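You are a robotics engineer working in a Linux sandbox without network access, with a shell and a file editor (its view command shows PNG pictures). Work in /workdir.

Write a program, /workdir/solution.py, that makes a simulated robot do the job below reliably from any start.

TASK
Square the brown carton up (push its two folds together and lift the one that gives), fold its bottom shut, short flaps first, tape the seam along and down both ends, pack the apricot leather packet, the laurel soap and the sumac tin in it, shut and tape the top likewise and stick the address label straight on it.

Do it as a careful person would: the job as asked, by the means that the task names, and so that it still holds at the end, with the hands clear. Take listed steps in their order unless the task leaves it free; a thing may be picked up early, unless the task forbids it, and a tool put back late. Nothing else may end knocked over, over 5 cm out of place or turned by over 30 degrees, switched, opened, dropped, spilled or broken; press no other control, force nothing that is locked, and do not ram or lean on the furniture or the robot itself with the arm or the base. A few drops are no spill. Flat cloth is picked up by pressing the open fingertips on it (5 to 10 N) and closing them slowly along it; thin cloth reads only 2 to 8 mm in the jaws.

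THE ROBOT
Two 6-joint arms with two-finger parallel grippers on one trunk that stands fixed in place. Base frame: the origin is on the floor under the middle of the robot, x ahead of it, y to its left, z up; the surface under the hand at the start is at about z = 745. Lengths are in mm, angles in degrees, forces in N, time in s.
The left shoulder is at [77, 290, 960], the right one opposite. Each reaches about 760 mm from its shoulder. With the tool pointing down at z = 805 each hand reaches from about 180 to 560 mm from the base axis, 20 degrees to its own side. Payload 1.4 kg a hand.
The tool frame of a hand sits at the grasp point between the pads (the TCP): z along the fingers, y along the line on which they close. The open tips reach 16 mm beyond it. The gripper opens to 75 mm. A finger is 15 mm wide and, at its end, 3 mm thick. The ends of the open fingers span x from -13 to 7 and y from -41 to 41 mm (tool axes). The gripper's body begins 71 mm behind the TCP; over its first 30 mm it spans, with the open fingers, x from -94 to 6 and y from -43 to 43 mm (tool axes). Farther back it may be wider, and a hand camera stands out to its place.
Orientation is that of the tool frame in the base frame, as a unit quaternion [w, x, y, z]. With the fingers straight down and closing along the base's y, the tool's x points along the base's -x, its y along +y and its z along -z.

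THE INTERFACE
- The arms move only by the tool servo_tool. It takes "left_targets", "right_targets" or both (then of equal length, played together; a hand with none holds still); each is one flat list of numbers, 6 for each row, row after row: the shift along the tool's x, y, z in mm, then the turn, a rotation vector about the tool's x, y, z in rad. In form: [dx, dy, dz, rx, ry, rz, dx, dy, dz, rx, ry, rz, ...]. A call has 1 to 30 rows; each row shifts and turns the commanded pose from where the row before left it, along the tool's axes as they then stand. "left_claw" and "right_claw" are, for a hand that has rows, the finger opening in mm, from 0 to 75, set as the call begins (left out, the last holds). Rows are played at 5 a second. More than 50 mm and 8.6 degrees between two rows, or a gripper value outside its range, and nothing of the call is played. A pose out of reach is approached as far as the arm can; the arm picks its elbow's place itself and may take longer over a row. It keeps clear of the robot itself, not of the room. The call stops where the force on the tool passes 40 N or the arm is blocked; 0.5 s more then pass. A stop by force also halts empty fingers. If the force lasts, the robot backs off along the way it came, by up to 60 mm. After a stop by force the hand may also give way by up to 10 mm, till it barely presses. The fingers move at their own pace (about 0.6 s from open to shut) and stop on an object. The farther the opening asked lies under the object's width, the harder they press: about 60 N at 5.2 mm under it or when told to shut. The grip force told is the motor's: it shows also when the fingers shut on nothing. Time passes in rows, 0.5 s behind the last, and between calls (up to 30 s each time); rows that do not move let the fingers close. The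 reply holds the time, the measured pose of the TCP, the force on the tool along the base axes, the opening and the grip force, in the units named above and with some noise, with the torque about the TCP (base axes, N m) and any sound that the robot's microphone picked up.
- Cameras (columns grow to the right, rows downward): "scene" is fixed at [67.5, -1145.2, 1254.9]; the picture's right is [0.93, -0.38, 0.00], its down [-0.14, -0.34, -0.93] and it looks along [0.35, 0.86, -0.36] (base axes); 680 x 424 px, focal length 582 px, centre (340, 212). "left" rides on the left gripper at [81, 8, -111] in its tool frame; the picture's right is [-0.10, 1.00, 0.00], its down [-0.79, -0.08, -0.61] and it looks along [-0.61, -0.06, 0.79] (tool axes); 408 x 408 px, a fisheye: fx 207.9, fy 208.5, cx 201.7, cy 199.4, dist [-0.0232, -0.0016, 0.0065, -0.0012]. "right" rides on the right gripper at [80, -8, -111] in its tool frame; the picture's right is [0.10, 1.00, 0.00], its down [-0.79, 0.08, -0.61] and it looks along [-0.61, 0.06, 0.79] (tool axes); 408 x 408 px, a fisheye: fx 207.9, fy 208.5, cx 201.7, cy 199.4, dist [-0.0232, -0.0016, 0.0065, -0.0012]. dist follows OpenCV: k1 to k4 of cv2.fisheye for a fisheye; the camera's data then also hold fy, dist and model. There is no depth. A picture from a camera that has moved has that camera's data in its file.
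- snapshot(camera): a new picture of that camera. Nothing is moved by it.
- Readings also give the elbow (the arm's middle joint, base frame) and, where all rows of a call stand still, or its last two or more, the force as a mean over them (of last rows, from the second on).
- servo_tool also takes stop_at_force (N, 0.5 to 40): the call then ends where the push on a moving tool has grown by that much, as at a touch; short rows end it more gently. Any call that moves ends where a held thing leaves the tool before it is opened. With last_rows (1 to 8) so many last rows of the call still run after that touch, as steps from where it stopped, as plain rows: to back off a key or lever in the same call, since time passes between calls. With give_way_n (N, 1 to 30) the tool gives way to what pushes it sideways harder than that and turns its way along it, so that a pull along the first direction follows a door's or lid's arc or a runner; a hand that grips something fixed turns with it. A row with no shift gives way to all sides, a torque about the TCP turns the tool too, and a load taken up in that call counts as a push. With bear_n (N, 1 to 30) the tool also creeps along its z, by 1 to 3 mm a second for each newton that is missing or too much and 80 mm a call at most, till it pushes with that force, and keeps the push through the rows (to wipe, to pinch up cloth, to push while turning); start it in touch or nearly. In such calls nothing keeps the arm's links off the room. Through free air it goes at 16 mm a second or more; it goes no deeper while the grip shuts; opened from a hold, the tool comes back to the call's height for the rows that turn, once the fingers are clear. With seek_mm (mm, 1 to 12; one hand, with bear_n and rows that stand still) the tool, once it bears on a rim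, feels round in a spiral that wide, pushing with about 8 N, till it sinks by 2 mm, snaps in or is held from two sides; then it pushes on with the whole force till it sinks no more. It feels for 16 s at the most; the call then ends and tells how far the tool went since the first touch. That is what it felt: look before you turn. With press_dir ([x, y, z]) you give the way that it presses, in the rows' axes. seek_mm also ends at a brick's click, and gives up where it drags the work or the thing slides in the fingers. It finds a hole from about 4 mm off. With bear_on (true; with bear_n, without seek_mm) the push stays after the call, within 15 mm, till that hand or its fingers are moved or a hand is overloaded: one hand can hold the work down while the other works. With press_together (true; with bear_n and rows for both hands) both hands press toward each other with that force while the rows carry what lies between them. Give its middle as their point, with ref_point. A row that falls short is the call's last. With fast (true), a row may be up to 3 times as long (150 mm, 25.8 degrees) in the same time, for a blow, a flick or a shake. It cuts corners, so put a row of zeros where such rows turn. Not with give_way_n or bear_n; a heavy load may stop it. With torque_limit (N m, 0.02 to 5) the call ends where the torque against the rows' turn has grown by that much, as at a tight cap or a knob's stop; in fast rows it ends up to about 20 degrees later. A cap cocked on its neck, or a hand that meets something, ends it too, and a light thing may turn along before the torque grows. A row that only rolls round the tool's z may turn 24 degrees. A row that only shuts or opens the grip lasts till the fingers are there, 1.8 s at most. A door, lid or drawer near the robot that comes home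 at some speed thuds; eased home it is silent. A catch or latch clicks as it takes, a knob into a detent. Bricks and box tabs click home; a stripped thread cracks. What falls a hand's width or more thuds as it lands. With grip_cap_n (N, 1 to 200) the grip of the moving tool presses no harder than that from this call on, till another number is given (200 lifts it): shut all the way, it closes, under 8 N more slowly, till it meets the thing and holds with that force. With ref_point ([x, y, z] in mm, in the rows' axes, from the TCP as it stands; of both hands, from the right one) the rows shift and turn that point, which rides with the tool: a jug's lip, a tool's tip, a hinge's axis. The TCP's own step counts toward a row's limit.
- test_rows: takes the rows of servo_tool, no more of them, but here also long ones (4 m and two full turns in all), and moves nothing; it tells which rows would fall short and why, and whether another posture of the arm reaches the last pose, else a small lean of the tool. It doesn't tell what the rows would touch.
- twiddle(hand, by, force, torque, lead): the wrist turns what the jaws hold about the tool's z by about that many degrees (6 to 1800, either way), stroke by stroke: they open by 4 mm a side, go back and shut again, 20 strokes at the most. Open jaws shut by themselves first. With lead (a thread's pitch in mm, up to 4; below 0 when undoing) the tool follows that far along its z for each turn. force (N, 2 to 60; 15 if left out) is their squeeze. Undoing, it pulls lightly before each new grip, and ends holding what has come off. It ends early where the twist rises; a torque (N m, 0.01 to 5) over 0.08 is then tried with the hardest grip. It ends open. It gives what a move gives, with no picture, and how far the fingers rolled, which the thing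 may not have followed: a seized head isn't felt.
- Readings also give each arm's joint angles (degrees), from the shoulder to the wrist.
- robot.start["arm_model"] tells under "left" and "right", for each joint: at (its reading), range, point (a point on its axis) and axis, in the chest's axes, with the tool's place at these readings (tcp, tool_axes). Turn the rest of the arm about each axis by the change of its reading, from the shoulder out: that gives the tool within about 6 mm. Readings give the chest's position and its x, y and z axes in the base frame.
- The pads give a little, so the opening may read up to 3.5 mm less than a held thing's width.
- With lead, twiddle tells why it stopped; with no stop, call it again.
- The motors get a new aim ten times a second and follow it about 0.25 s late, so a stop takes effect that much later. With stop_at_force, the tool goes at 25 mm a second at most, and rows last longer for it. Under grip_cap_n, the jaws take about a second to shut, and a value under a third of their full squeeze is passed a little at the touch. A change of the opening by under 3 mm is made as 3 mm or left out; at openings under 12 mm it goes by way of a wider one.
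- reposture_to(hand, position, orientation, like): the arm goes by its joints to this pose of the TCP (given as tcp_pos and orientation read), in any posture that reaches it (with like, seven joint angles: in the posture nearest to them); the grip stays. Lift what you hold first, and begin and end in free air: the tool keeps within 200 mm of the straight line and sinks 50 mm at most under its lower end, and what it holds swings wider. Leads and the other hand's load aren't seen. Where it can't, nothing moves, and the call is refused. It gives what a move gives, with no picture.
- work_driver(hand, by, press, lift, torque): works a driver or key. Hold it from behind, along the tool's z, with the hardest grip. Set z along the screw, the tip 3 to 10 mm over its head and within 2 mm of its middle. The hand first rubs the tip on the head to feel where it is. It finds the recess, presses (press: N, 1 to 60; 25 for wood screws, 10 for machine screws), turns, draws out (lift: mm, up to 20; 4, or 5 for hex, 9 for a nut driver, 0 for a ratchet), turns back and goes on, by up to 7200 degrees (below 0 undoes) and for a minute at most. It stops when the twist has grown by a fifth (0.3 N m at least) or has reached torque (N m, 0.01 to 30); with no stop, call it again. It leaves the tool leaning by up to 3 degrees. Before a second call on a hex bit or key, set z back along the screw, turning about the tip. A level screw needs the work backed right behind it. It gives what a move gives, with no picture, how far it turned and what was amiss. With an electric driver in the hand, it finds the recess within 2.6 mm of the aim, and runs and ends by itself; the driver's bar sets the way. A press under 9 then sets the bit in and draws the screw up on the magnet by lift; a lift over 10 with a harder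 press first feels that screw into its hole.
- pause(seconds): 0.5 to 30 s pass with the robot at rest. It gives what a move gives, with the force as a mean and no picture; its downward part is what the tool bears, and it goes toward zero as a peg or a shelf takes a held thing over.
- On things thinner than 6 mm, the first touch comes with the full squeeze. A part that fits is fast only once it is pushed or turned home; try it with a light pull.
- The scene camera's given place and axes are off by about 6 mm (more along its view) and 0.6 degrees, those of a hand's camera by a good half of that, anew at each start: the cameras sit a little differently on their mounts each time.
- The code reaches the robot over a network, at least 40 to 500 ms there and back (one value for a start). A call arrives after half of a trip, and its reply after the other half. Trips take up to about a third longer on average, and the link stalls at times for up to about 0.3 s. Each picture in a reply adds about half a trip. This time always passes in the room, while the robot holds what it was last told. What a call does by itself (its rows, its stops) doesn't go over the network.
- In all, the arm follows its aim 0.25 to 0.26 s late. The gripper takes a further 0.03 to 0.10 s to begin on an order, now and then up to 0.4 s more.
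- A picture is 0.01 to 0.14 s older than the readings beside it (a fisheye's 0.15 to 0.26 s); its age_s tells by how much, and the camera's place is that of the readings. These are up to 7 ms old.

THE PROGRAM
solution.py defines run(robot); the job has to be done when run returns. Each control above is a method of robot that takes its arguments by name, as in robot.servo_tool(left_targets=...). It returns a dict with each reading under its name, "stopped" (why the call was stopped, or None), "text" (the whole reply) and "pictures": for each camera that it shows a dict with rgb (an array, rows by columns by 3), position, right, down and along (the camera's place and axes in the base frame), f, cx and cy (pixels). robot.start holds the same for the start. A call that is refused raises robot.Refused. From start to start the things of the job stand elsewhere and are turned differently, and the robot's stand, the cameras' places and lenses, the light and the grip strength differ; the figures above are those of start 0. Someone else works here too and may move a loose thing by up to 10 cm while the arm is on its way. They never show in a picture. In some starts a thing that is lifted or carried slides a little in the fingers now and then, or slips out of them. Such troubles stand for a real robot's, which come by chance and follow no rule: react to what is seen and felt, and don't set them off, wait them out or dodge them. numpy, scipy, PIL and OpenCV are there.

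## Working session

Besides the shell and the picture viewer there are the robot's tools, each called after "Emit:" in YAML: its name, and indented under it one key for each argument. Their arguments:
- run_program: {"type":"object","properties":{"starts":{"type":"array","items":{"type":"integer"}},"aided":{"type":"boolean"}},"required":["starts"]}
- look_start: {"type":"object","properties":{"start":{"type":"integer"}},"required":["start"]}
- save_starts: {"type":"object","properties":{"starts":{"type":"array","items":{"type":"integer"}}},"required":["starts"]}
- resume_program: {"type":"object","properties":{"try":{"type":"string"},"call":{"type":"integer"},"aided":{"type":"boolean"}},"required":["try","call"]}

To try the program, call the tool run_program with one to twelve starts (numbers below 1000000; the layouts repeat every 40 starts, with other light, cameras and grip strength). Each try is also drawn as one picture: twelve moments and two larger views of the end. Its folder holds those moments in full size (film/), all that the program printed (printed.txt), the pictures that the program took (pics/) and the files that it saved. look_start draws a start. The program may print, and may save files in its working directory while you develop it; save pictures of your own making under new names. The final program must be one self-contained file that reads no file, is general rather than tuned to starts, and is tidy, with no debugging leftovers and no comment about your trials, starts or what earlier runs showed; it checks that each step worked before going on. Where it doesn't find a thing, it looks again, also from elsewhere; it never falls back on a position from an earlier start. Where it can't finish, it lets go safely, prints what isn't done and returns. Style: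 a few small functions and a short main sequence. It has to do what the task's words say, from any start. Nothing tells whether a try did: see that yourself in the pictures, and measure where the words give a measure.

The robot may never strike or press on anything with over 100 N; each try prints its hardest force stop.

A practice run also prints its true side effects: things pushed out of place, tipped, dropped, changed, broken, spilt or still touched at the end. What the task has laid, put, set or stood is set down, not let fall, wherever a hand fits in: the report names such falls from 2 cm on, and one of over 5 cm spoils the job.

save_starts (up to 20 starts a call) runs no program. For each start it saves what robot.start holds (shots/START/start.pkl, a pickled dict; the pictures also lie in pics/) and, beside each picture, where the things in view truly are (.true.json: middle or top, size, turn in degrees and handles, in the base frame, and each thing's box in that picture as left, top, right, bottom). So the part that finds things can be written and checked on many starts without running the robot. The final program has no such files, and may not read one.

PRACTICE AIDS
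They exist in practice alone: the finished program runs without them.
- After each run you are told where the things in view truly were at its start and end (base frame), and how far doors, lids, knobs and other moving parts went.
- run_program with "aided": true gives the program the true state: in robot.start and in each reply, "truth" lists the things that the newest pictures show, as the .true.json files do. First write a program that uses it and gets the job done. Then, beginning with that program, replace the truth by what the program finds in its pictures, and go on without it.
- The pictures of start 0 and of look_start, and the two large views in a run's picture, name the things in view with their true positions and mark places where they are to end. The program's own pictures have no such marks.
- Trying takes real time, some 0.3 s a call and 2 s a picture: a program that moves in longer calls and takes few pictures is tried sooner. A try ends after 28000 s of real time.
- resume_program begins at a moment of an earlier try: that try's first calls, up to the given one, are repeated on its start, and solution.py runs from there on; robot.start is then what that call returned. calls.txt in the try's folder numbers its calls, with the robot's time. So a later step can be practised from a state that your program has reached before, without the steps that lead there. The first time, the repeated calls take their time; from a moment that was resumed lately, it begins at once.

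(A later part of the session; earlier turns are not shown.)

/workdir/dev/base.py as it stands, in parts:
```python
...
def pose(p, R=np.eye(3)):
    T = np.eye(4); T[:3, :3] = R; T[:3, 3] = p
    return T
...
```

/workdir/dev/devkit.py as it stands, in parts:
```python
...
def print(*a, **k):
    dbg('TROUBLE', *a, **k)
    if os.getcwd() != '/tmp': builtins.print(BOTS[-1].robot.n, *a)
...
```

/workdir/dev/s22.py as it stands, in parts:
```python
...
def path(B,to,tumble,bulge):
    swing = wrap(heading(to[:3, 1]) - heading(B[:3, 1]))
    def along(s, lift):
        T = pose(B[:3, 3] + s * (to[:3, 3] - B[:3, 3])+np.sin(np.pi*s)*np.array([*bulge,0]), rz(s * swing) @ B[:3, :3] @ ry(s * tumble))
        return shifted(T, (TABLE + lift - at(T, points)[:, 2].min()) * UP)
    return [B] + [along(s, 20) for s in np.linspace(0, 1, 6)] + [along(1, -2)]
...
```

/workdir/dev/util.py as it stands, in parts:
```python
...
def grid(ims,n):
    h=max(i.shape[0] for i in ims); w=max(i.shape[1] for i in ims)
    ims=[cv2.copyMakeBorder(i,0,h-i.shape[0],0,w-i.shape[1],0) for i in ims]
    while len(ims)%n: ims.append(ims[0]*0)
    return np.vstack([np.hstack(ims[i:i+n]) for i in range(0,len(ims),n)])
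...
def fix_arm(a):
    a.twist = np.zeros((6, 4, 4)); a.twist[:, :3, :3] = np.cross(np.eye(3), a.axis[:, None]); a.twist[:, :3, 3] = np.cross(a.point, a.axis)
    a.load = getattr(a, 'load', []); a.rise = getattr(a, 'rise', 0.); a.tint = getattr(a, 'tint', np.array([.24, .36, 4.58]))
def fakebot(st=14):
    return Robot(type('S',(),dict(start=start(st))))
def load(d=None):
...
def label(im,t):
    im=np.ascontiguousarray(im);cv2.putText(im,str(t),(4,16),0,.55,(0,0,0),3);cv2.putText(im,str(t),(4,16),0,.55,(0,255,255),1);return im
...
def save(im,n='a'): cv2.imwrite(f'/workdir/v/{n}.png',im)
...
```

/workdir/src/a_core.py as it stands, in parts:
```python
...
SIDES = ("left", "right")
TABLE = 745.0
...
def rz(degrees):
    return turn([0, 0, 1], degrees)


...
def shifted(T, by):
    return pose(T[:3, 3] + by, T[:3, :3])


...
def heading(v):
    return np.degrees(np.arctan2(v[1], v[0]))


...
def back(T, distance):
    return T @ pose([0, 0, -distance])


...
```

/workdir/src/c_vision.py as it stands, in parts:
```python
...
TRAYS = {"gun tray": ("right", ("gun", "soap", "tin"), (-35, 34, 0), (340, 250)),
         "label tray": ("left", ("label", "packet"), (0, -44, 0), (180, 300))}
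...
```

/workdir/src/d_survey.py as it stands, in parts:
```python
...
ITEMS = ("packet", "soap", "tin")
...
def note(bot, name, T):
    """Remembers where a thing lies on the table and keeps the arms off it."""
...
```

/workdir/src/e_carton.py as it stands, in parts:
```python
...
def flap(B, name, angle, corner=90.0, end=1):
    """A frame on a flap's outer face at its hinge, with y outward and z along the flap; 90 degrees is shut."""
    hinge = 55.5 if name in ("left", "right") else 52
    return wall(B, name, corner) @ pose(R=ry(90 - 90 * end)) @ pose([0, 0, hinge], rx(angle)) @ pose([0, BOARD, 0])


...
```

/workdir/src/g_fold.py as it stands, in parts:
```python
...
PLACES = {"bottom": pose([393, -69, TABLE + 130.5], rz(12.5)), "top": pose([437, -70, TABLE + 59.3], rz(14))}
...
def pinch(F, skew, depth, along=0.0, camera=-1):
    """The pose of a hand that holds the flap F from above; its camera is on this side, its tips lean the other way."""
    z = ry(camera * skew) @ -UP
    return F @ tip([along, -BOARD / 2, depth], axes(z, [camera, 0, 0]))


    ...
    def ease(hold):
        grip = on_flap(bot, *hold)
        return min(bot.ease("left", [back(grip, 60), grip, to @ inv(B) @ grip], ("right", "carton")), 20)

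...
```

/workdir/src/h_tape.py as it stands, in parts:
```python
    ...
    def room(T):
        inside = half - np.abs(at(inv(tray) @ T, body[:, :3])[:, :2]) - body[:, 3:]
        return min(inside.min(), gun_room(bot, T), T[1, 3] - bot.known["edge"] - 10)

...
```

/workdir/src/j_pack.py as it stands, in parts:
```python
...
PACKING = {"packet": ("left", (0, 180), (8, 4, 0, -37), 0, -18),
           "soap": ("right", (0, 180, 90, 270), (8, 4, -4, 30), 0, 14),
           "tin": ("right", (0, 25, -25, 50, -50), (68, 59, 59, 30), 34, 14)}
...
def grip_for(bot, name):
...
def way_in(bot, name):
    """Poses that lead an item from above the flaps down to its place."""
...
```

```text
truly, at the start (base frame, mm): apricot leather packet middle [682.0, 570.0, 760.0], turned 102.0 degrees; brown carton inside top [440.0, 234.0, 823.0], turned -115.0 degrees; laurel soap middle [504.0, -294.0, 766.0], turned 86.0 degrees; sumac tin middle [405.0, -283.0, 763.0], turned 82.0 degrees; address label middle [547.0, 541.0, 825.0], turned 102.0 degrees; tape gun tray middle [451.0, -203.0, 751.0], turned 82.0 degrees; red tape gun middle [458.0, -159.0, 779.0], turned 172.0 degrees; brown carton left bottom flap middle [419.0, 283.0, 753.0], turned to 0.0 degrees (shut 90.0, open 0.0); brown carton front bottom flap middle [400.0, 253.0, 747.0], turned to 0.0 degrees (shut 90.0, open 0.0); brown carton left wall middle [500.0, 244.0, 753.0], turned to 2.0 degrees (shut 90.0, open 0.0); label feeder middle [515.0, 534.0, 787.0], turned 102.0 degrees; brown carton back bottom flap middle [336.0, 117.0, 756.0], turned to 0.0 degrees (shut 90.0, open 0.0); brown carton right top flap middle [488.0, 7.0, 749.0], turned to -0.0 degrees (shut 90.0, open 0.0); brown carton right bottom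 flap middle [325.0, 84.0, 749.0], turned to -0.0 degrees (shut 90.0, open 0.0); brown carton right wall middle [406.0, 45.0, 749.0], turned to 2.0 degrees (shut 90.0, open 0.0); brown carton back top flap middle [506.0, 37.0, 756.0], turned to 0.0 degrees (shut 90.0, open 0.0)
truly, at the end (base frame, mm): brown carton middle [450.0, 1.0, 802.0], turned -161.0 degrees; address label middle [396.0, 105.0, 860.0], turned -74.0 degrees; brown carton back top flap middle [407.0, 109.0, 858.0], turned to 90.4 degrees (shut 90.0, open 0.0); brown carton back wall middle [395.0, 145.0, 802.0], turned to 92.5 degrees (shut 90.0, open 0.0); label feeder middle [518.0, 539.0, 787.0], turned 102.0 degrees; red tape gun middle [462.0, -159.0, 779.0], turned -177.0 degrees; tape gun tray middle [457.0, -199.0, 751.0], turned 84.0 degrees; brown carton left top flap middle [493.0, 95.0, 848.0], turned to 99.6 degrees (shut 90.0, open 0.0); brown carton right top flap middle [352.0, 51.0, 850.0], turned to 95.6 degrees (shut 90.0, open 0.0); brown carton left wall middle [528.0, 109.0, 802.0], turned to 87.5 degrees (shut 90.0, open 0.0); brown carton front top flap middle [438.0, 38.0, 858.0], turned to 90.5 degrees (shut 90.0, open 0.0); label tray middle [592.0, 556.0, 751.0], turned 103.0 degrees; brown carton right wall middle [316.0, 37.0, 802.0], turned to 87.5 degrees (shut 90.0, open 0.0)
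truly, parts that move: brown carton left bottom flap turns from 90 (shut) to 0 (open) degrees: 0 at the start, 0 to 156.4 on the way, 89.7 at the end; brown carton front bottom flap turns from 90 (shut) to 0 (open) degrees: 0 at the start, 0 to 90.5 on the way, 90 at the end; brown carton left wall turns from 90 (shut) to 0 (open) degrees: 2 at the start, 2 to 135 on the way, 87.5 at the end; brown carton back bottom flap turns from 90 (shut) to 0 (open) degrees: 0 at the start, -57.8 to 90.6 on the way, 90 at the end; brown carton right top flap turns from 90 (shut) to 0 (open) degrees: -0 at the start, -0 to 157.7 on the way, 95.6 at the end; brown carton right bottom flap turns from 90 (shut) to 0 (open) degrees: -0 at the start, -0 to 163.6 on the way, 89.7 at the end; brown carton right wall turns from 90 (shut) to 0 (open) degrees: 2 at the start, 2 to 135 on the way, 87.5 at the end; brown carton back top flap turns from 90 (shut) to 0 (open) degrees: 0 at the start, -8.2 to 90.5 on the way, 90.4 at the end
756 what the right hand held has slipped out
945 return_gun: a hand has met something
975 return_gun: a hand has met something
1077 Done.

start 1106: the program ran to its end; ended at 1790 s after 824 calls; force stops 0; side effects: none; picture: runs/095_start1106/film.png
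truly, at the start (base frame, mm): apricot leather packet middle [477.0, 382.0, 760.0], turned -157.0 degrees; brown carton inside top [400.0, 2.0, 823.0], turned -90.0 degrees; laurel soap middle [385.0, -317.0, 766.0], turned -93.0 degrees; sumac tin middle [485.0, -326.0, 763.0], turned -97.0 degrees; address label middle [531.0, 255.0, 825.0], turned -157.0 degrees; brown carton back bottom flap middle [356.0, -148.0, 756.0], turned to 0.0 degrees (shut 90.0, open 0.0); brown carton right bottom flap middle [360.0, -183.0, 749.0], turned to -0.0 degrees (shut 90.0, open 0.0); brown carton left bottom flap middle [360.0, 37.0, 753.0], turned to 0.0 degrees (shut 90.0, open 0.0); brown carton front bottom flap middle [356.0, 2.0, 747.0], turned to 0.0 degrees (shut 90.0, open 0.0); brown carton back wall middle [450.0, -148.0, 756.0], turned to 178.0 degrees (shut 90.0, open 0.0); brown carton right wall middle [450.0, -183.0, 749.0], turned to 2.0 degrees (shut 90.0, open 0.0); brown carton left wall middle [450.0, 37.0, 753.0], turned to 2.0 degrees (shut 90.0, open 0.0); brown carton back top flap middle [544.0, -148.0, 756.0], turned to 0.0 degrees (shut 90.0, open 0.0); brown carton right top flap middle [540.0, -183.0, 749.0], turned to -0.0 degrees (shut 90.0, open 0.0); brown carton left top flap middle [540.0, 37.0, 753.0], turned to 0.0 degrees (shut 90.0, open 0.0); label feeder middle [543.0, 225.0, 787.0], turned -157.0 degrees
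truly, at the end (base frame, mm): brown carton middle [457.0, -138.0, 802.0], turned -171.0 degrees; address label middle [430.0, -26.0, 860.0], turned 100.0 degrees; red tape gun middle [424.0, -448.0, 779.0], turned -9.0 degrees; tape gun tray middle [438.0, -404.0, 751.0], turned -96.0 degrees; label tray middle [515.0, 295.0, 751.0], turned -157.0 degrees; balcony door left sash middle [589.0, 541.0, 1107.0], slid to 0.0 (shut 0.0, open 600.0); label feeder middle [544.0, 225.0, 787.0], turned -158.0 degrees; brown carton front top flap middle [450.0, -100.0, 858.0], turned to 90.4 degrees (shut 90.0, open 0.0); brown carton right top flap middle [368.0, -73.0, 851.0], turned to 94.6 degrees (shut 90.0, open 0.0); brown carton right wall middle [331.0, -81.0, 802.0], turned to 87.5 degrees (shut 90.0, open 0.0); brown carton front bottom flap middle [450.0, -100.0, 747.0], turned to 90.0 degrees (shut 90.0, open 0.0); brown carton back top flap middle [432.0, -25.0, 858.0], turned to 90.4 degrees (shut 90.0, open 0.0); brown carton left top flap middle [514.0, -53.0, 849.0], turned to 97.0 degrees (shut 90.0, open 0.0); brown carton back wall middle [426.0, 12.0, 802.0], turned to 92.5 degrees (shut 90.0, open 0.0); brown carton left wall middle [551.0, -45.0, 802.0], turned to 87.5 degrees (shut 90.0, open 0.0)
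truly, parts that move: brown carton back bottom flap turns from 90 (shut) to 0 (open) degrees: 0 at the start, -60.3 to 90.5 on the way, 90 at the end; brown carton right bottom flap turns from 90 (shut) to 0 (open) degrees: -0 at the start, -0.1 to 162.3 on the way, 90 at the end; brown carton left bottom flap turns from 90 (shut) to 0 (open) degrees: 0 at the start, 0 to 155.3 on the way, 89.7 at the end; brown carton front bottom flap turns from 90 (shut) to 0 (open) degrees: 0 at the start, 0 to 90.4 on the way, 90 at the end; brown carton back wall turns from 90 (shut) to 0 (open) degrees: 178 at the start, 45 to 178 on the way, 92.5 at the end; brown carton right wall turns from 90 (shut) to 0 (open) degrees: 2 at the start, 2 to 135 on the way, 87.5 at the end; brown carton left wall turns from 90 (shut) to 0 (open) degrees: 2 at the start, 2 to 135 on the way, 87.5 at the end; brown carton back top flap turns from 90 (shut) to 0 (open) degrees: 0 at the start, -7.8 to 90.4 on the way, 90.4 at the end
824 Done.

start 1113: the program ran to its end; ended at 1215 s after 514 calls; force stops 0; side effects: none; picture: runs/095_start1113/film.png
truly, at the start (base frame, mm): apricot leather packet middle [499.0, 406.0, 760.0], turned -94.0 degrees; brown carton inside top [447.0, 76.0, 823.0], turned -82.0 degrees; laurel soap middle [394.0, -248.0, 766.0], turned -98.0 degrees; sumac tin middle [492.0, -268.0, 763.0], turned -102.0 degrees; address label middle [637.0, 397.0, 825.0], turned -94.0 degrees; brown carton back bottom flap middle [424.0, -78.0, 756.0], turned to 0.0 degrees (shut 90.0, open 0.0); brown carton left bottom flap middle [403.0, 105.0, 753.0], turned to 0.0 degrees (shut 90.0, open 0.0); brown carton right bottom flap middle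 [433.0, -113.0, 749.0], turned to -0.0 degrees (shut 90.0, open 0.0); brown carton front bottom flap middle [404.0, 70.0, 747.0], turned to 0.0 degrees (shut 90.0, open 0.0); brown carton left wall middle [492.0, 118.0, 753.0], turned to 2.0 degrees (shut 90.0, open 0.0); brown carton back wall middle [517.0, -66.0, 756.0], turned to 178.0 degrees (shut 90.0, open 0.0); brown carton right wall middle [522.0, -101.0, 749.0], turned to 2.0 degrees (shut 90.0, open 0.0); brown carton left top flap middle [581.0, 130.0, 753.0], turned to 0.0 degrees (shut 90.0, open 0.0); brown carton back top flap middle [610.0, -53.0, 756.0], turned to 0.0 degrees (shut 90.0, open 0.0); tape gun tray middle [439.0, -344.0, 751.0], turned -102.0 degrees; brown carton right top flap middle [611.0, -88.0, 749.0], turned to -0.0 degrees (shut 90.0, open 0.0)
truly, at the end (base frame, mm): brown carton middle [449.0, -166.0, 802.0], turned -173.0 degrees; apricot leather packet middle [454.0, 44.0, 755.0], turned -150.0 degrees; laurel soap middle [394.0, -248.0, 766.0], turned -98.0 degrees; sumac tin middle [492.0, -268.0, 763.0], turned -102.0 degrees; address label middle [637.0, 397.0, 825.0], turned -94.0 degrees; red tape gun middle [429.0, -389.0, 779.0], turned -13.0 degrees; brown carton front top flap middle [449.0, -166.0, 896.0], turned to 0.9 degrees (shut 90.0, open 0.0); tape gun tray middle [439.0, -343.0, 751.0], turned -102.0 degrees; brown carton right top flap middle [327.0, -103.0, 892.0], turned to 1.3 degrees (shut 90.0, open 0.0); label tray middle [594.0, 400.0, 751.0], turned -94.0 degrees; brown carton right wall middle [326.0, -103.0, 802.0], turned to 87.4 degrees (shut 90.0, open 0.0); brown carton left top flap middle [548.0, -77.0, 892.0], turned to 0.4 degrees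 (shut 90.0, open 0.0); brown carton front bottom flap middle [445.0, -128.0, 747.0], turned to 90.3 degrees (shut 90.0, open 0.0); balcony door left sash middle [589.0, 641.0, 1107.0], slid to 0.0 (shut 0.0, open 600.0); label feeder middle [670.0, 395.0, 787.0], turned -94.0 degrees; brown carton right bottom flap middle [363.0, -97.0, 756.0], turned to 97.4 degrees (shut 90.0, open 0.0)
truly, parts that move: brown carton back bottom flap turns from 90 (shut) to 0 (open) degrees: 0 at the start, -58.7 to 90.6 on the way, 90.5 at the end; brown carton left bottom flap turns from 90 (shut) to 0 (open) degrees: 0 at the start, 0 to 154 on the way, 91.7 at the end; brown carton right bottom flap turns from 90 (shut) to 0 (open) degrees: -0 at the start, -0 to 163.5 on the way, 97.4 at the end; brown carton front bottom flap turns from 90 (shut) to 0 (open) degrees: 0 at the start, 0 to 90.4 on the way, 90.3 at the end; brown carton left wall turns from 90 (shut) to 0 (open) degrees: 2 at the start, 2 to 135 on the way, 87.4 at the end; brown carton back wall turns from 90 (shut) to 0 (open) degrees: 178 at the start, 45 to 178 on the way, 92.6 at the end; brown carton right wall turns from 90 (shut) to 0 (open) degrees: 2 at the start, 2 to 135 on the way, 87.4 at the end; brown carton left top flap turns from 90 (shut) to 0 (open) degrees: 0 at the start, 0 to 0.5 on the way, 0.4 at the end
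435 what the left hand held has slipped out
435 pack: the left hand cannot reach [ 514.   85. 1024.]
455 pack: the left hand has no room to work
474 pack: the left hand has no room to work
492 pack: the left hand has no room to work
501 GAVE UP pack
514 Not done: packing it; folding its top shut; taping its top; sticking the label on
```

```bash
cd /workdir/runs; awk '/checkpoint 10_/,0' 095_start1077/dev.txt | cut -c1-330 | head -50; echo ------; awk '/checkpoint 11_/,0' 095_start1113/dev.txt | cut -c1-250 | head -30
```

```text
checkpoint 10_lay_on_end at call 462
462  l [ 341.   47. 1038.] e[-3.  2.  0.] a0 P[ 0.2 -0.2 -0.2] w67 r [ 331.  -88. 1036.] e[-0.  2. -1.] a0 P[-0.2 -0.7  1.3] w67
     C[ 464 -126  858]y75t87
470 tipped l [330. -14. 978.] e[-2.  3. -1.] a0 P[-0.2  0.1  1.9] w3 r [ 381. -367. 1001.] e[ 1.  1. -1.] a1 P[-0.1 -0.2 -0.1] w67
     Bt-1 C[ 412 -156  870]y-167t89 Lb94 Rb95
box [0.463, 0.26]
checkpoint 11_set_upright at call 483
483  l [ 364.    8. 1036.] e[-1.  1.  3.] a1 P[ 0.3 -0.1 -0.8] w34 r [ 346. -120. 1032.] e[ 1.  0. -1.] a0 P[-0.2 -0.2  0.4] w67
     Bt1 C[ 452 -148  802]y-167t90 Rb94
packet [434.  523.8 739.5] 103.0 1.19 0.61
packet [431.4 525.7 740.4] 103.0 1.06 0.64
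497 gripped l [435. 521. 768.] e[-0. -0. -2.] a0 P[ 0.1 -0.  -1.1] w50 r [ 382. -367. 1000.] e[ 2.  1. -1.] a0 P[ 0.  -0.2 -0.3] w67
     acket[444 517 760]y-78t0
502 in l [435. -97. 784.] e[-3.  3. -2.] a1 P[-0.1  0.5  1.6] w50 r [ 382. -368. 1000.] e[ 2.  0. -1.] a0 P[ 0.1 -0.2 -0.6] w67
     Lb93 acket[ 439 -105  777]y-167t17
packet inside 3660
soap [ 518.6 -391.1  739.6] 92.0 1.15 0.61
soap [ 515.4 -393.1  738.8] 92.0 1.2 0.72
520 gripped l [ 381.  370. 1003.] e[1. 2. 1.] a0 P[ 0.4 -0.3 -1.4] w61 r [ 518. -388.  766.] e[-0.  0. -4.] a0 P[-0.1 -0.1  0.8] w46
      soap[ 514 -399  766]y91t0 Lb90 Rb90 acket[ 438 -106  763]y-167t0
524 in l [ 381.  370. 1003.] e[1. 2. 1.] a0 P[ 0.4 -0.3 -1.4] w61 r [420. -39. 789.] e[2. 2. 3.] a1 P[-0.3 -0.4  0.3] w46
      soap[425 -44 788]y-166t13 Rt0 acket[ 438 -106  762]y-167t0
soap inside 2596
tin [ 415.4 -391.2  743.6] -0.0 1.34 0.66
tin [ 420.3 -391.1  742.2] -0.0 0.85 0.55
544 gripped l [ 380.  370. 1003.] e[-0.  2.  1.] a0 P[ 0.4 -0.4 -1.2] w61 r [ 415. -396.  773.] e[ 7. -4.  7.] a2 P[ 1.3  0.4 -3. ] w53
      soap[430 -36 767]y-166t4 c tin[ 412 -402  763]y88t0 e gun[ 437 -292  779]y-1t0
549 in l [ 380.  370. 1003.] e[-0.  3.  1.] a0 P[ 0.4 -0.4 -1.2] w61 r [476. -25. 784.] e[1. 1. 1.] a0 P[-0.5 -0.3  0.6] w53
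      soap[424 -37 765]y-169t0 Lt-1 c tin[479 -29 775]y103t15
tin inside 1504
box [0.497]
checkpoint 12_pack at call 564
564  l [ 382.  369. 1000.] e[ 2.  2. -1.] a0 P[-0.3 -0.2  0.3] w61 r [ 338. -118. 1031.] e[-2. -0. -1.] a0 P[ 0.3 -0.   0.1] w60
      soap[423 -36 765]y-169t0 C[ 451 -146  802]y-167t90 acket[ 438 -105  762]y-167t0 c tin[481 -24 765]y103t0
10:8/-0 20:22/-7 20:20/-5 20:19/-0 20:18/0 20:19/0 20:18/0 20:19/1 20:18/1 21:20/1 21:18/1 21:19/1 21:18/2 21:20/2 21:19/2 21:19/1 21:19/3 21:19/2 21:18/3 21:18/2 21:18/3 21:19/3 21:18/3 21:19/3 21:18/3 21:19/3 TROUBLE fold_short: the far flap does not fold
['fold_short', 'bend']
599 trouble l [511. -73. 912.] e[-14. -16.  -3.] a3 P[12.7 -2.4 -3.2] w2 r [537. -58. 925.] e[12. -1. 10.] a3 P[-10.3   1.8  -2.6] w0
      soap[407 -51 765]y-172t0 B92 C[ 430 -162  802]y-170t90 Lt2 Rt2 acket[ 419 -121  762]y-171t0 c tin[467 -42 765]y100t0
box [0.505, 0.495]
12:13/-0 17:17/-2 18:18/-4 18:16/-5 20:20/-4 20:18/-3 20:18/-3 20:18/-2 20:19/-2 20:18/-2 20:18/-1 20:17/-0 21:20/-2 21:19/-1 21:19/-1 21:18/-0 21:20/-1 21:19/0 21:19/-0 21:18/-0 21:20/-0 21:18/-0 21:19/-0 21:18/0 21:20/0 21:18/1 TROUBLE fold_short: the far flap does not fold
['fold_short', 'bend']
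650 trouble l [529. -70. 904.] e[-17. -12. -10.] a3 P[ 9.7  3.3 -1.6] w3 r [557. -61. 922.] e[12. -3.  7.] a3 P[-7.9 -4.  -2.4] w0
      soap[424 -52 765]y-171t0 C[ 447 -163  802]y-170t90 L88 R88 acket[ 436 -122  762]y-170t0 c tin[483 -43 765]y101t0
box [0.356, 0.346, 0.482, 0.472]
centre [479.  -36.1 801.7] 20.346017133498687 [20, -81, 20, 20, -73]
box [0.494]
12:13/-0 17:18/-4 18:18/-4 18:17/-4 19:18/-3 19:18/-2 19:19/-2 19:17/-2 20:19/-2 20:19/-0 20:18/-1 20:18/-1 20:20/-1 20:18/0 20:19/0 20:18/0 20:19/1 20:18/1 20:19/0 20:18/1 20:19/1 20:18/2 20:19/1 20:18/2 20:19/1 20:18/2 TROUBLE fold_short: the far flap does not fold
['fold_short', 'bend']
719 trouble l [524. -70. 905.] e[-14. -13.  -9.] a3 P[ 9.4  3.2 -1.6] w3 r [551. -61. 922.] e[13. -4.  8.] a2 P[-7.4 -3.6 -2.9] w0
      soap[416 -52 765]y-172t0 B93 Bt0 C[ 440 -163  802]y-170t90 L87 R87 acket[ 427 -123  762]y-171t0 c tin[475 -44 765]y100t0
------
checkpoint 11_set_upright at call 418
418  l [ 365.    9. 1034.] e[-0.  1.  0.] a0 P[-0.6  0.3  0.7] w34 r [ 346. -119. 1033.] e[ 2.  1. -0.] a0 P[ 0.   0.1 -0.6] w67
     Bt2 C[ 464 -141  802]y-166t90 Rb97
packet [495.7 402.7 738.6] 85.0 1.14 0.57
packet [491.5 403.7 741.5] 86.0 1.12 0.67
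433 gripped l [493. 401. 766.] e[-2.  1. -4.] a0 P[-0.1 -0.1  0.5] w50 r [ 381. -368. 1001.] e[ 1. -0.  0.] a0 P[ 0.   0.1 -0.3] w67
     acket[501 406 760]y-94t0
  call 435 STOP stopped in row 29 (left hand): the held thing left the tool; the commanded pose is now the measured one
  call 435 heard: thud
TROUBLE what the left hand held has slipped out
TROUBLE pack: the left hand cannot reach [ 514.   85. 1024.]
['pack', 'pack_item', 'move', 'solve']
436 trouble l [514.  85. 984.] e[0. 0. 0.] a0 P[0. 0. 0.] w4 r [ 381. -369. 1001.] e[0. 0. 0.] a0 P[0. 0. 0.] w67
     Bt1 C[ 449 -166  802]y-173t90 Lb92 acket[454  44 755]y-150t0
box [0.453]
TROUBLE pack: the left hand has no room to work
['pack', 'pack_item', 'way_in', 'choose']
456 trouble l [ 360.    5. 1031.] e[ 1. -2. -1.] a0 P[ 0.4 -0.  -0.6] w0 r [ 381. -368.  998.] e[ 1.  0. -3.] a0 P[-0.6  0.   1.7] w67
box [0.447, 0.447]
TROUBLE pack: the left hand has no room to work
['pack', 'pack_item', 'way_in', 'choose']
475 trouble l [ 359.  -14. 1031.] e[ 1. -2. -2.] a0 P[-0.3  0.2  0.2] w0 r [ 381. -368.  997.] e[ 1.  0. -3.] a1 P[-0.3  0.1  1.3] w67
box [0.454, 0.455]
TROUBLE pack: the left hand has no room to work
['pack', 'pack_item', 'way_in', 'choose']
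493 trouble l [ 357.  -16. 1032.] e[ 0. -2. -1.] a0 P[ 0.1  0.3 -0.1] w0 r [ 379. -369.  999.] e[-1. -1. -2.] a0 P[-0.4  0.2  1.7] w67
TROUBLE GAVE UP pack
checkpoint 13_put_gun at call 501
501  l [ 381.  367. 1001.] e[ 1. -1.  1.] a0 P[-0.2  0.1 -0. ] w0 r [ 382. -371.  998.] e[ 2. -3. -2.] a0 P[ 0.1  0.4 -0.5] w67
checkpoint 14_push_carton_aside at call 501
```

```bash
cd /workdir/dev; python3 - <<'E'
from util import *
ims=[]
V,arms,L=load('095_start1077')
for v in V:
    if v.arm is None and 590<v.n<730: ims.append(label(cv2.resize(v.rgb[100:330,200:480,::-1],None,fx=2,fy=2,interpolation=cv2.INTER_CUBIC),v.n))
V,arms,L=load('095_start1106')
vs=[v for v in V if v.arm is None and getattr(v,'tag','')=='free']
v=vs[4]; ims.append(label(cv2.resize(v.rgb[100:330,200:480,::-1],None,fx=2,fy=2,interpolation=cv2.INTER_CUBIC),v.n))
save(grid(ims,2))
for k in ('10_lay_on_end','11_set_upright','12_pack'):
    K=pickle.load(open('/workdir/runs/095_start1077/ck_%s.pkl'%k,'rb'))['known']
    print(K['box'][:3,3],heading(K['box'][:3,0]),K['upper'],K['corner'])
E
awk '/checkpoint 12_/,0' ../runs/095_start1106/dev.txt | cut -c1-330 | head -8
```

```text
[481.6 -49.  858.1] 165.45137161229002 [-2.2  4.2 -0.1  9.3] 90.05390528016565
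[431.8 -66.1 803.2] 14.312030575093697 [1.  4.1 2.2 7.1] 92.01743131748414
[431.4 -64.2 803.1] 13.855069372880497 [-0.4  3.1  2.2  7. ] 92.59059195579329
checkpoint 12_pack at call 515
515  l [ 381.  368. 1000.] e[ 1.  0. -1.] a0 P[-0.2 -0.1  0.4] w61 r [ 336. -119. 1034.] e[-3. -0. -1.] a0 P[ 0.2 -0.2  0.4] w60
      soap[422 -45 765]y-169t0 C[ 448 -154  802]y-168t90 c tin[480 -36 765]y-57t0
12:-2/-3 27:-15/-7 42:-0/-5 57:-2/1 72:-9/3 87:-9/0 102:-4/-1 117:-1/-0 132:1/-1 147:0/1 162:0/2 166:-1/2 166:-1/2 540 free l [507. -59. 801.] e[-4. -0. -5.] a1 P[ 0.5 -0.  -0.2] w3 r [473. -71. 903.] e[-1. -0. -2.] a1 P[0.  0.1 0.5] w0
      soap[419 -46 765]y-169t0 C[ 446 -156  802]y-168t90 Ft0 Lt97 Rt2 acket[ 437 -114  762]y-168t0 c tin[477 -37 765]y-57t0
12:5/-8 25:-1/-3 40:-1/-6 55:-1/-8 70:-4/-8 85:-4/-6 100:-3/-0 115:-1/1 130:-5/2 145:0/4 158:-1/2 158:-3/4 568 free l [350. -77. 808.] e[ 2. -0. -3.] a0 P[-0.1  0.1  0.3] w3 r [373. -72. 908.] e[-2.  0. -0.] a0 P[ 0.1 -0.3  0.9] w0
      soap[418 -44 765]y-170t0 B92 Bt-8 C[ 443 -154  802]y-169t90 L88 R88 Rt95 acket[ 436 -111  762]y-168t0 c tin[477 -35 765]y-57t0
box [0.487, 0.444, 0.452]
```

View /workdir/v/a.png

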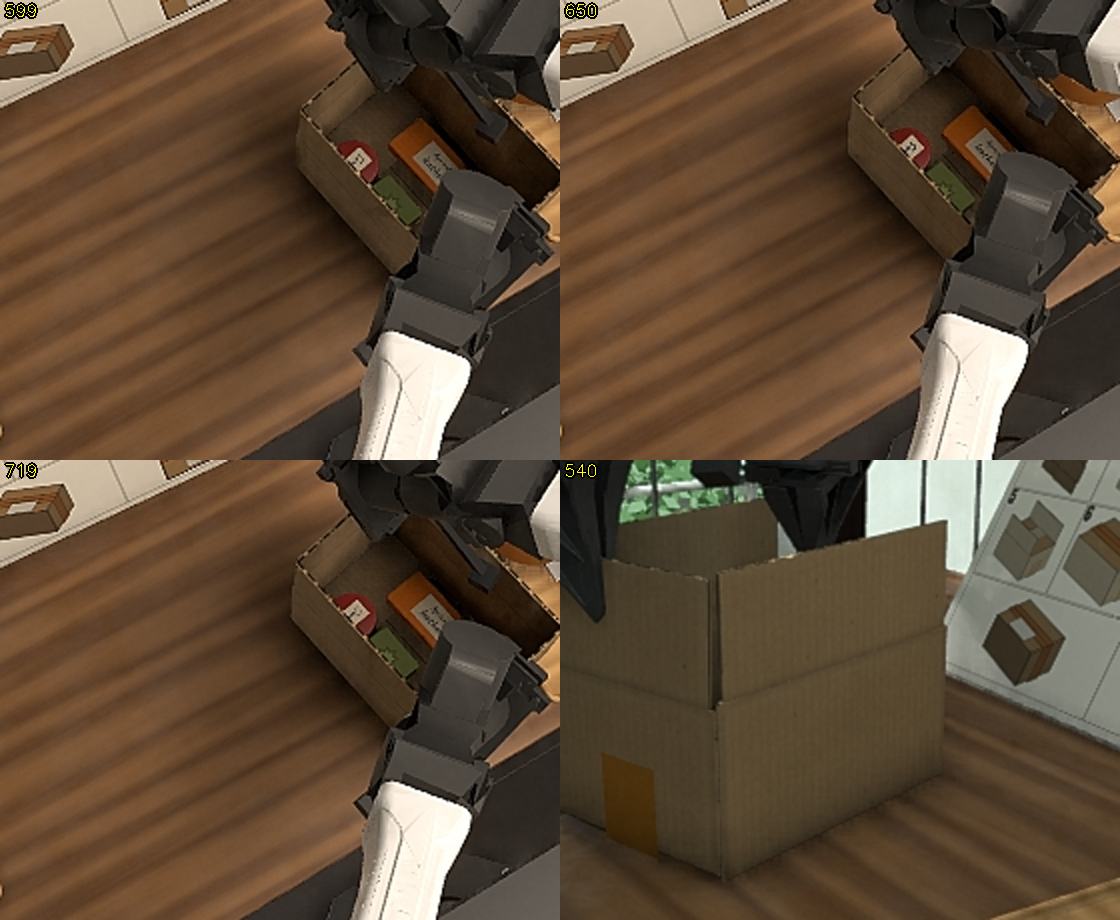

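```bash
cd /workdir/dev; awk '/checkpoint 6_/,/checkpoint 10_/' ../runs/095_start1077/dev.txt | grep -v '^[0-9]* \[' | cut -c1-260 | head -50; python3 - <<'E'
from util import *
for p in sorted(glob.glob('/workdir/runs/09[0345]_*')):
    o=[]
    for k in ('10_lay_on_end','11_set_upright','12_pack'):
        f=p+'/ck_%s.pkl'%k
        if os.path.exists(f): o.append(pickle.load(open(f,'rb'))['known']['upper'].round().astype(int).tolist())
    if o and np.abs(o).max()>3: print(p[14:],*o)
E
```

```text
checkpoint 6_stand_up at call 224
224  l [ 326.   14. 1099.] e[-0.  1. -5.] a1 P[-0.4  0.1  1.1] w40 r [ 305. -125. 1102.] e[ 2. -0. -2.] a0 P[ 0.2  0.7 -1.1] w0
     B91 C[ 405 -149  876]y12t90 L89 R89
10:-1/-5 25:-15/-9 40:-1/-9 55:-1/-3 70:-10/2 85:-6/2 100:-6/-0 115:-3/-2 130:-2/-1 145:-2/-2 160:-0/-2 166:1/5 166:1/4 249 free l [467. -66. 875.] e[-3. -2. -4.] a0 P[ 0.8 -0.3 -0.9] w2 r [433. -74. 976.] e[ 1. -0. -0.] a0 P[-0.   0.1 -0.2] w0
     B92 C[ 403 -150  877]y13t90 L88 Lb3 R88 Rb97
14:3/-8 29:2/-6 44:3/-8 59:-2/-8 74:-2/-8 89:-0/-7 104:-5/-5 119:-2/3 134:-3/4 149:-1/5 158:-3/5 158:-4/5 276 free l [312. -82. 881.] e[ 1. -3. -1.] a1 P[0.1 1.3 1.2] w2 r [338. -76. 980.] e[-0.  0. -0.] a1 P[ 0.3  0.1 -0.6] w0
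     B93 Bb-27 C[ 398 -151  876]y11t90 L87 Lb97 R87
box [0.47, 0.425, 0.429]
checkpoint 7_fold_short at call 289
289  l [ 324.   14. 1109.] e[-1.  1.  3.] a0 P[ 1.  -0.6 -1.8] w34 r [ 303. -122. 1106.] e[0. 2. 0.] a0 P[ 0.1 -0.4  0.4] w0
12:1/-5 27:5/-5 40:4/-5 54:-1/-3 69:-8/-5 84:-6/-6 90:-1/-6 90:-1/-6 310 free l [386. -88. 937.] e[-1.  1. -4.] a1 P[-0.2  0.9  1.1] w2 r [ 379.  -99. 1027.] e[-0.  0.  0.] a0 P[-0.1 -0.4  0.6] w50
     B92 Bb-28 Bt2 C[ 397 -147  876]y11t90 Fb53 Ft-0 L88 Lb95 R88 Rb96
-18:-15/4 -3:-23/14 12:-11/5 27:-3/2 42:3/-2 57:3/-6 72:-2/-12 87:-3/-10 90:-1/-9 90:-1/-8 333 free l [ 373.  -47. 1029.] e[-0.  2. -3.] a0 P[-0.7  0.7  1.1] w70 r [ 404. -149.  925.] e[-0.  1.  1.] a0 P[-0.1 -0.7  1.1] w70
     B93 Bb53 C[ 402 -147  876]y12t90 Ft6 L87 R87
box [0.457, 0.323, 0.387]
checkpoint 8_fold_long at call 343
343  l [ 319.   13. 1109.] e[-1.  1.  3.] a0 P[ 1.  -0.6 -1.6] w70 r [ 300. -125. 1104.] e[ 2.  1. -1.] a0 P[ 0.1  0.1 -0.3] w70
     Bt-1
gun [ 477.5 -277.9  748.1] -1.0 1.34 0.62
slid [-0.1 -0.3] [-0.1 -0.3]
slid [1.3 4.3] [1.3 4.3]
steep 76
  call 376 heard: rip
  call 378 heard: rip
380 far l [322. -81. 933.] e[-5. -1. -4.] a1 P[  2.    1.2 -21. ] w74 r [511. -42. 924.] e[ 1. -9. -8.] a2 P[-4.8  0.6 -1. ] w22
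     Bb90 Bt1 C[ 402 -145  876]y12t90 Fb90 e gun[ 506  -46 1078]y14t91
  call 386 heard: rip
  call 387 heard: rip
slid [1.3 0.8] [1.3 0.8]
  call 391 heard: rip, rip
  call 392 heard: rip, rip
  call 393 heard: rip, rip
  call 398 heard: rip
  call 403 heard: rip
  call 405 heard: rip
  call 407 heard: rip
  call 409 heard: snap
410 cut l [418. -57. 930.] e[ -6.   2. -10.] a2 P[ -2.1   0.8 -20.3] w74 r [263. -96. 889.] e[-3.  5.  1.] a1 P[ 4.4  0.8 -0.8] w22
     Bt0 C[ 402 -146  876]y12t90 aflet[818  93 878]y-94t0 e gun[ 210 -111 1025]y16t92
slid [2.4 6.6] [2.4 6.6]
box [0.46, 0.388]
end 1 [18, 13, 14, 27, 40, 64, 79, 76, 75, 75, 72, 72, 72, 72, 74, 72, 74, 74, 75, 74, 73, 74, 75, 74, 73, 73, 76, 78]
end -1 [73, 81, 82, 81, 81, 82, 80, 78, 82, 81, 79, 79, 79, 80, 80, 81, 82, 80, 79, 81, 80, 82, 80, 82, 82, 81, 77, 67]
seam [1. 1. 1. 1. 1. 1. 1. 1. 1. 1. 1. 1. 1. 1. 1. 1. 1. 1. 1. 1. 1. 1. 1. 1. 1. 1. 1. 1. 1. 1. 1. 1. 1. 1. 1. 1. 1. 1. 1. 1. 1.] [90. 90. 90. 90.]
checkpoint 9_tape at call 438
438  l [ 381.  369. 1001.] e[ 1.  1. -0.] a0 P[ 0.4 -0.2 -1.1] w74 r [ 379. -368.  999.] e[-1.  0. -2.] a1 P[ 0.2 -0.   0.3] w50
      soap[ 511 -399  766]y92t0 C[ 402 -147  876]y12t90 e gun[ 436 -291  779]y-1t0
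span [[-92.6  76.9  29.9]
449 up l [ 413.   50. 1015.] e[-1. -3.  1.] a1 P[-1.7 -7.5  0.4] w67 r [ 374.  -97. 1014.] e[1. 2. 0.] a0 P[2.1 7.2 0.3] w67
     C[ 383 -106  919]y-17t90 Ft5
090_start105 [-2, 1, -2, 4] [1, 4, 1, 1] [-1, 2, 1, 1]
090_start113 [-1, 3, -1, 4] [1, 4, 1, 3] [2, 4, 1, 4]
090_start120 [-2, 3, -1, 5] [0, 5, 0, 5] [0, 3, 1, 5]
090_start121 [0, 4, -1, 4] [4, 5, 1, 3] [1, 2, 2, 4]
090_start128 [0, 2, 1, 5] [1, 5, 4, 0]
090_start132 [0, 3, -1, 6] [3, 4, -1, 5] [2, 4, -1, 8]
090_start169 [-2, -1, 0, 5] [1, 5, 0, 4] [1, 2, 1, 5]
090_start171 [-3, -1, 0, 4] [2, 5, 1, 3] [-1, 4, 4, 3]
090_start186 [-1, 1, -1, 4] [1, 4, 2, 0] [0, 1, 3, 3]
090_start197 [-2, 2, -1, 5] [0, 4, 1, 4] [0, 4, 1, 3]
090_start221 [-1, 1, 1, 4] [1, 5, 1, 4] [-1, 3, 3, 2]
090_start86 [1, 4, 1, 2] [-1, 4, 3, 1] [-2, 3, 3, 3]
093_start1012 [0, 0, 0, 4] [2, 2, 2, 5] [3, 3, 1, 5]
093_start1013 [-2, 1, -1, 4] [1, 4, 1, 2] [1, 3, 1, 3]
093_start1014 [-1, 1, 2, 1] [0, 5, 4, 0] [-2, 3, 4, 1]
093_start1015 [0, 2, -2, 7] [2, 3, -1, 5] [1, 4, 2, 4]
093_start1016 [-2, 1, 1, 5] [1, 5, 2, 4] [1, 3, 3, 4]
093_start1020 [-1, 4, -1, 5] [1, 4, 1, 2] [-1, 3, 4, 4]
093_start1022 [0, -1, 0, 6] [2, 3, 2, 8] [0, 3, 2, 8]
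093_start1023 [-1, 3, 0, 4] [0, 4, 1, 2] [-2, 3, 1, 3]
093_start1024 [-1, 2, 0, 5] [1, 4, 1, 3] [-2, 4, 4, 3]
093_start1035 [-1, 2, 1, 5] [0, 6, 3, 1] [-1, 3, 3, 2]
093_start1039 [-1, 1, 0, 3] [0, 5, 0, 4] [0, 4, 2, 4]
094_start1017 [-3, 0, 0, 4] [-3, 3, 3, 2] [1, 3, 3, 3]
094_start1022 [0, 0, 2, 1] [1, 5, 3, 2]
094_start1023 [0, 3, 0, 4] [0, 4, 1, 2] [-2, 4, 2, 0]
094_start1041 [0, 3, 0, 5] [2, 4, 3, 2] [1, 3, 3, 3]
094_start1049 [-2, 0, 1, 5] [2, 5, 2, 5] [0, 4, 2, 4]
094_start1066 [-2, 2, 0, 5] [0, 4, 2, 1] [-1, 1, 1, 1]
094_start1073 [-2, 3, 0, 5] [-1, 5, 1, 2] [1, 4, 1, 5]
094_start181 [-1, -2, 1, 3] [-1, 5, 3, 2] [-1, 3, 3, 3]
094_start65 [-1, 2, 0, 5] [1, 4, 0, 4] [0, 3, 2, 4]
095_start1051 [-3, 0, 1, 4] [1, 5, 2, 3] [1, 6, 4, 2]
095_start1077 [-2, 4, 0, 9] [1, 4, 2, 7] [0, 3, 2, 7]
095_start1082 [-2, 2, -1, 4] [0, 5, 0, 3] [0, 3, 2, 4]
095_start1085 [0, 3, 2, 0] [2, 5, 3, 1] [1, 5, 4, 3]
095_start1088 [-1, 3, 0, 5] [1, 4, 1, 2] [-1, 4, 4, 3]
095_start1091 [-2, 0, 2, 4] [0, 6, 3, 2] [0, 3, 4, 3]
095_start1099 [-2, 3, 2, 4] [2, 5, 3, 3] [2, 4, 4, 5]
095_start1101 [-2, 0, 2, 2] [1, 4, 2, 2] [-1, 3, 3, 1]
095_start1106 [-1, 0, -2, 5] [3, 3, 1, 2] [2, 2, 1, 3]
095_start1113 [-2, 3, 1, 4] [0, 5, 2, 4]
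095_start43 [-2, 3, 0, 5] [1, 4, 1, 3] [0, 4, 4, 4]
```

```bash
cd /workdir; cat dev/all.py; sed -n 1,200p dev/devkit.py | grep -n "^def \|^class " ; grep -n "def stages" -A32 dev/devkit.py; grep -n "def checkpoint" -A14 dev/devkit.py
```

```text
ALL = [a for acts in (*STEPS.values(), *TIDYING.values()) for a in acts] + [inspect]
5:def felt(self):
14:def on_level(self, uv, z):
19:class Spy:
33:def _spy_look(self, name):
39:def _spy_send(self, steps, options):
43:def view_dict(v):
45:def dump(g):
47:def checkpoint(g, name, **state):
50:def fix_arm(a):
53:def restore(robot, path):
62:def tell(g, tag=''):
69:def carton_truth(g, tag=''):
77:def snap(g, tag='', cams=('scene',)):
80:def tip_at(g, s, x=-1.0, y=0.0): return at(g.arm[s].true(), [x, y, 16])
82:def aim(g, side, eye, target, up=(1, 0, 0), off=22):
86:def tell(g, tag=''):
93:def carton_truth(g, tag='', seen={}):
105:def fit(views, model, spread):
111:def dump(g):
113:def stages(robot, *steps, ck=None, first=0):
122:def best_view(g, side, p, normal, n=6000):
133:def inspect(g):
142:def dbg(*a, **k):
146:def print(*a, **k):
113:def stages(robot, *steps, ck=None, first=0):
114-    global VERBOSE
115-    g = restore(robot, f'/workdir/runs/{ck}.pkl')[0] if ck else Robot(Spy(robot)); BOTS.append(g)
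116-    try:
117-        for k, step in enumerate(steps, first):
118-            VERBOSE = step is not survey
119-            if not persist(g, step): print('GAVE UP', step.__name__); break
120-            checkpoint(g, f'{k}_{step.__name__}'); tell(g); carton_truth(g)
121-    finally: dump(g)
122-def best_view(g, side, p, normal, n=6000):
123-    """a posture whose camera sees the point p on a surface with this normal"""
124-    arm = g.arm[side]; lo, hi = arm.limits(); rng = np.random.default_rng(0); sgn = 1 if side == 'left' else -1
125-    def score(q):
126-        F = arm.chain(q)[0]; eye = F[:, :3, :3] @ [81, 8 * sgn, -111] + F[:, :3, 3]; d = p - eye; dist = np.linalg.norm(d, axis=1); d /= dist[:, None]
127-        loc = np.einsum('nij,ni->nj', F[:, :3, :3], d); off = np.degrees(np.arccos(loc @ unit([-.2, 0, .98])))
128-        return np.minimum(-(d @ normal), .8) / np.maximum(dist, 150) * 200 - np.maximum(off - 18, 0) * .02 - np.maximum(30 - g.clearance(side, q), 0) * .05
129-    q = rng.uniform(np.maximum(lo + 6, [-60, -50, 25, -80, 0, -115]), np.minimum(hi - 6, [80, 80, 160, 85, 180, 115]), (n, 6)); s = np.concatenate([score(p) for p in np.array_split(q, 60)])
130-    for sc in (10, 6, 3, 2):
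131-        q = np.clip(np.repeat(q[np.argsort(-s)[:10]], 100, 0) + rng.normal(0, sc, (1000, 6)), np.maximum(lo + 6, [-90, -90, 25, -90, -90, -115]), hi - 6); s = np.concatenate([score(p) for p in np.array_split(q, 10)])
132-    dbg('view score', s.max().round(2), q[s.argmax()].round()); return q[s.argmax()]
133-def inspect(g):
134-    """pictures of both end walls and the top"""
135-    B = g.known['box']; g.go('left', REST)
136-    for side, p, n in (('right', [-114, 0, 10], -B[:3, 0]), ('right', [114, 0, 10], B[:3, 0]), ('right', [0, 0, 59], UP)):
137-        try: g.go(side, best_view(g, side, at(B, p), n), hold=2); g.look(side).tag = 'inspect'
138-        except Trouble as e: dbg(e)
139-    dbg([t for t in g.robot.last.get('truth') or [] if 'address' in t['name']])
140-import builtins
141-_LOG = []
142-def dbg(*a, **k):
143-    if os.getcwd() == '/tmp': return builtins.print(*a, **k)
144-    if not _LOG: _LOG.append(open('dev.txt', 'w'))
145-    builtins.print(*a, **k, file=_LOG[0], flush=True)
47:def checkpoint(g, name, **state):
48-    pickle.dump(dict(n=g.robot.n, arms={s: dict(a.__dict__) for s, a in g.arm.items()}, state=state, room=g.room, known=g.known), open(f'ck_{name}.pkl', 'wb'))
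49-    dbg('checkpoint', name, 'at call', g.robot.n)
50-def fix_arm(a):
51-    a.twist = np.zeros((6, 4, 4)); a.twist[:, :3, :3] = np.cross(np.eye(3), a.axis[:, None]); a.twist[:, :3, 3] = np.cross(a.point, a.axis)
52-    a.unsure = getattr(a, 'unsure', False); a.thing = getattr(a, 'thing', None); a.load = getattr(a, 'load', []); a.rise = getattr(a, 'rise', 0.); a.tint = getattr(a, 'tint', np.array([.24, .36, 4.58]))
53-def restore(robot, path):
54-    d = pickle.load(open(path, 'rb')); g = Robot.__new__(Robot); g.robot = Spy(robot); g.robot.n = d['n']; g.reply = robot.start; g.arm = {}; g.heard = ''; g.tries = 0
55-    g.room = Robot(robot).room if 'arm_model' in robot.start else Robot(type('S', (), dict(start=pickle.load(open('/workdir/shots/0/start.pkl', 'rb'))))).room
56-    g.room.update(d.get('room', {})); g.known = d.get('known', {})
57-    for s in SIDES:
58-        g.arm[s] = Arm.__new__(Arm); g.arm[s].push = np.zeros(3); g.arm[s].sense = np.zeros(6); g.arm[s].carry(); g.arm[s].__dict__.update(d['arms'][s])
59-        fix_arm(g.arm[s])
60-        if 'aim' not in d['arms'][s]: g.arm[s].aim = g.arm[s].aim_for(g.arm[s].row())
61-    return g, d['state']
```

```bash
cd /workdir/dev; cat > s48.py <<'E'
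from util import *
bot=fakebot(14)
for pl in ('top','bottom'):
  B=PLACES[pl]
  for side in SIDES:
    R=[]
    for skew,cam,along in itertools.product((-35,-20,0,20,35,50),(-1,1),(-50,0,50)):
        e=[]
        for d in ([0,0,0],[20,0,0],[-20,0,0]):
            Bd=shifted(B,d)
            P=[pinch(flap(Bd,side,a,92),skew,41,along,cam) for a in (7,-10,-25,-42)]
            e.append(bot.ease(side,[back(P[0],55)]+P,('left','right')))
        R.append((round(min(e)),skew,cam,along))
    print(pl,side,sorted(R)[::-1][:9])
E
python3 s48.py
```

```text
top left [(94, 50, -1, 50), (52, 50, -1, 0), (41, 35, -1, 0), (38, 35, -1, 50), (27, 35, -1, -50), (20, -35, 1, -50), (7, -20, 1, -50), (6, 50, -1, -50), (-44, -35, 1, 0)]
top right [(117, 35, 1, 0), (117, 35, 1, -50), (116, 50, 1, -50), (91, 35, 1, 50), (88, 50, 1, 0), (88, 20, 1, 50), (77, 20, 1, 0), (57, 50, 1, 50), (54, 20, 1, -50)]
bottom left [(50, 50, -1, 50), (25, 50, -1, 0), (7, -35, 1, 0), (-45, -35, 1, -50), (-48, 50, -1, -50), (-55, 35, -1, 0), (-55, -35, 1, 50), (-61, 35, -1, 50), (-79, 35, -1, -50)]
bottom right [(124, 50, 1, -50), (103, 35, 1, -50), (100, 35, 1, 0), (95, 50, 1, 0), (89, 35, 1, 50), (71, 50, 1, 50), (38, 20, 1, 50), (33, 20, 1, 0), (13, 20, 1, -50)]
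```

```bash
cd /workdir/dev; cat > s49.py <<'E'
from util import *
bot=fakebot(33)
d=pickle.load(open('/workdir/runs/095_start1113/ck_13_put_gun.pkl','rb')); bot.room.update(d['room']); bot.known=d['known']
for s in SIDES: bot.arm[s].__dict__.update(d['arms'][s]); fix_arm(bot.arm[s])
B=bot.known['box']; print(B[:3,3],heading(B[:3,0]))
note(bot,'packet',pose([450,44,TABLE],rz(-150)))
try: g=grip_for(bot,'packet'); print('grip',g[:3,2],bot.ease('left',[g,back(g,50),back(g,100)],('packet',*TRAYS,'table')))
except Trouble as e: print(e)
del bot.room['packet']
for name in ITEMS:
  print(name)
  for dy in (-30,-15,0,15,30):
    row=[]
    for dx in (-25,0,25):
      for da in (-8,0,8):
        bot.known['box']=pose(PLACES['top'][:3,3]+[dx,dy,0],rz(14+da))
        try: w=way_in(bot,name); row.append('%4d'%bot.ease(PACKING[name][0],w,('carton','table')))
        except Trouble: row.append('   -')
      row.append(' |')
    print('%4d'%dy,*row)
E
python3 s49.py
```

```text
[424.8 -94.1 804.4] 6.4424055511239136
grip [ 0.1 -0.2 -1. ] 26.12793111906082
packet
 -30   20   47   75  |    -    -   17  |    -    -    -  |
 -15   49   74   48  |    -   19   46  |    -    -    -  |
   0   69   41   58  |   17   45   76  |    -    -    -  |
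  15   31   51   65  |   42   70   43  |    -   14   34  |
  30   42   57   70  |   63   33   52  |    -   37   69  |
soap
 -30   42   33   64  |   73   63   53  |   61   50   39  |
 -15   41   31   63  |   72   62   52  |   59   47   36  |
   0   40   72   62  |   71   61   50  |   55   42   33  |
  15   37   71   61  |   70   59   48  |   49   35   31  |
  30   34   69   59  |   66   55   43  |   42   33   19  |
tin
 -30   97   88   81  |  101   93   85  |  106   97   89  |
 -15  109  100   92  |  114  105   96  |  111  109  101  |
   0  118  112  104  |  114  114  109  |  109  109  109  |
  15  117  116  116  |  112  112  112  |  108  107  107  |
  30  115  115  114  |  111  110  110  |  106  105  105  |
```

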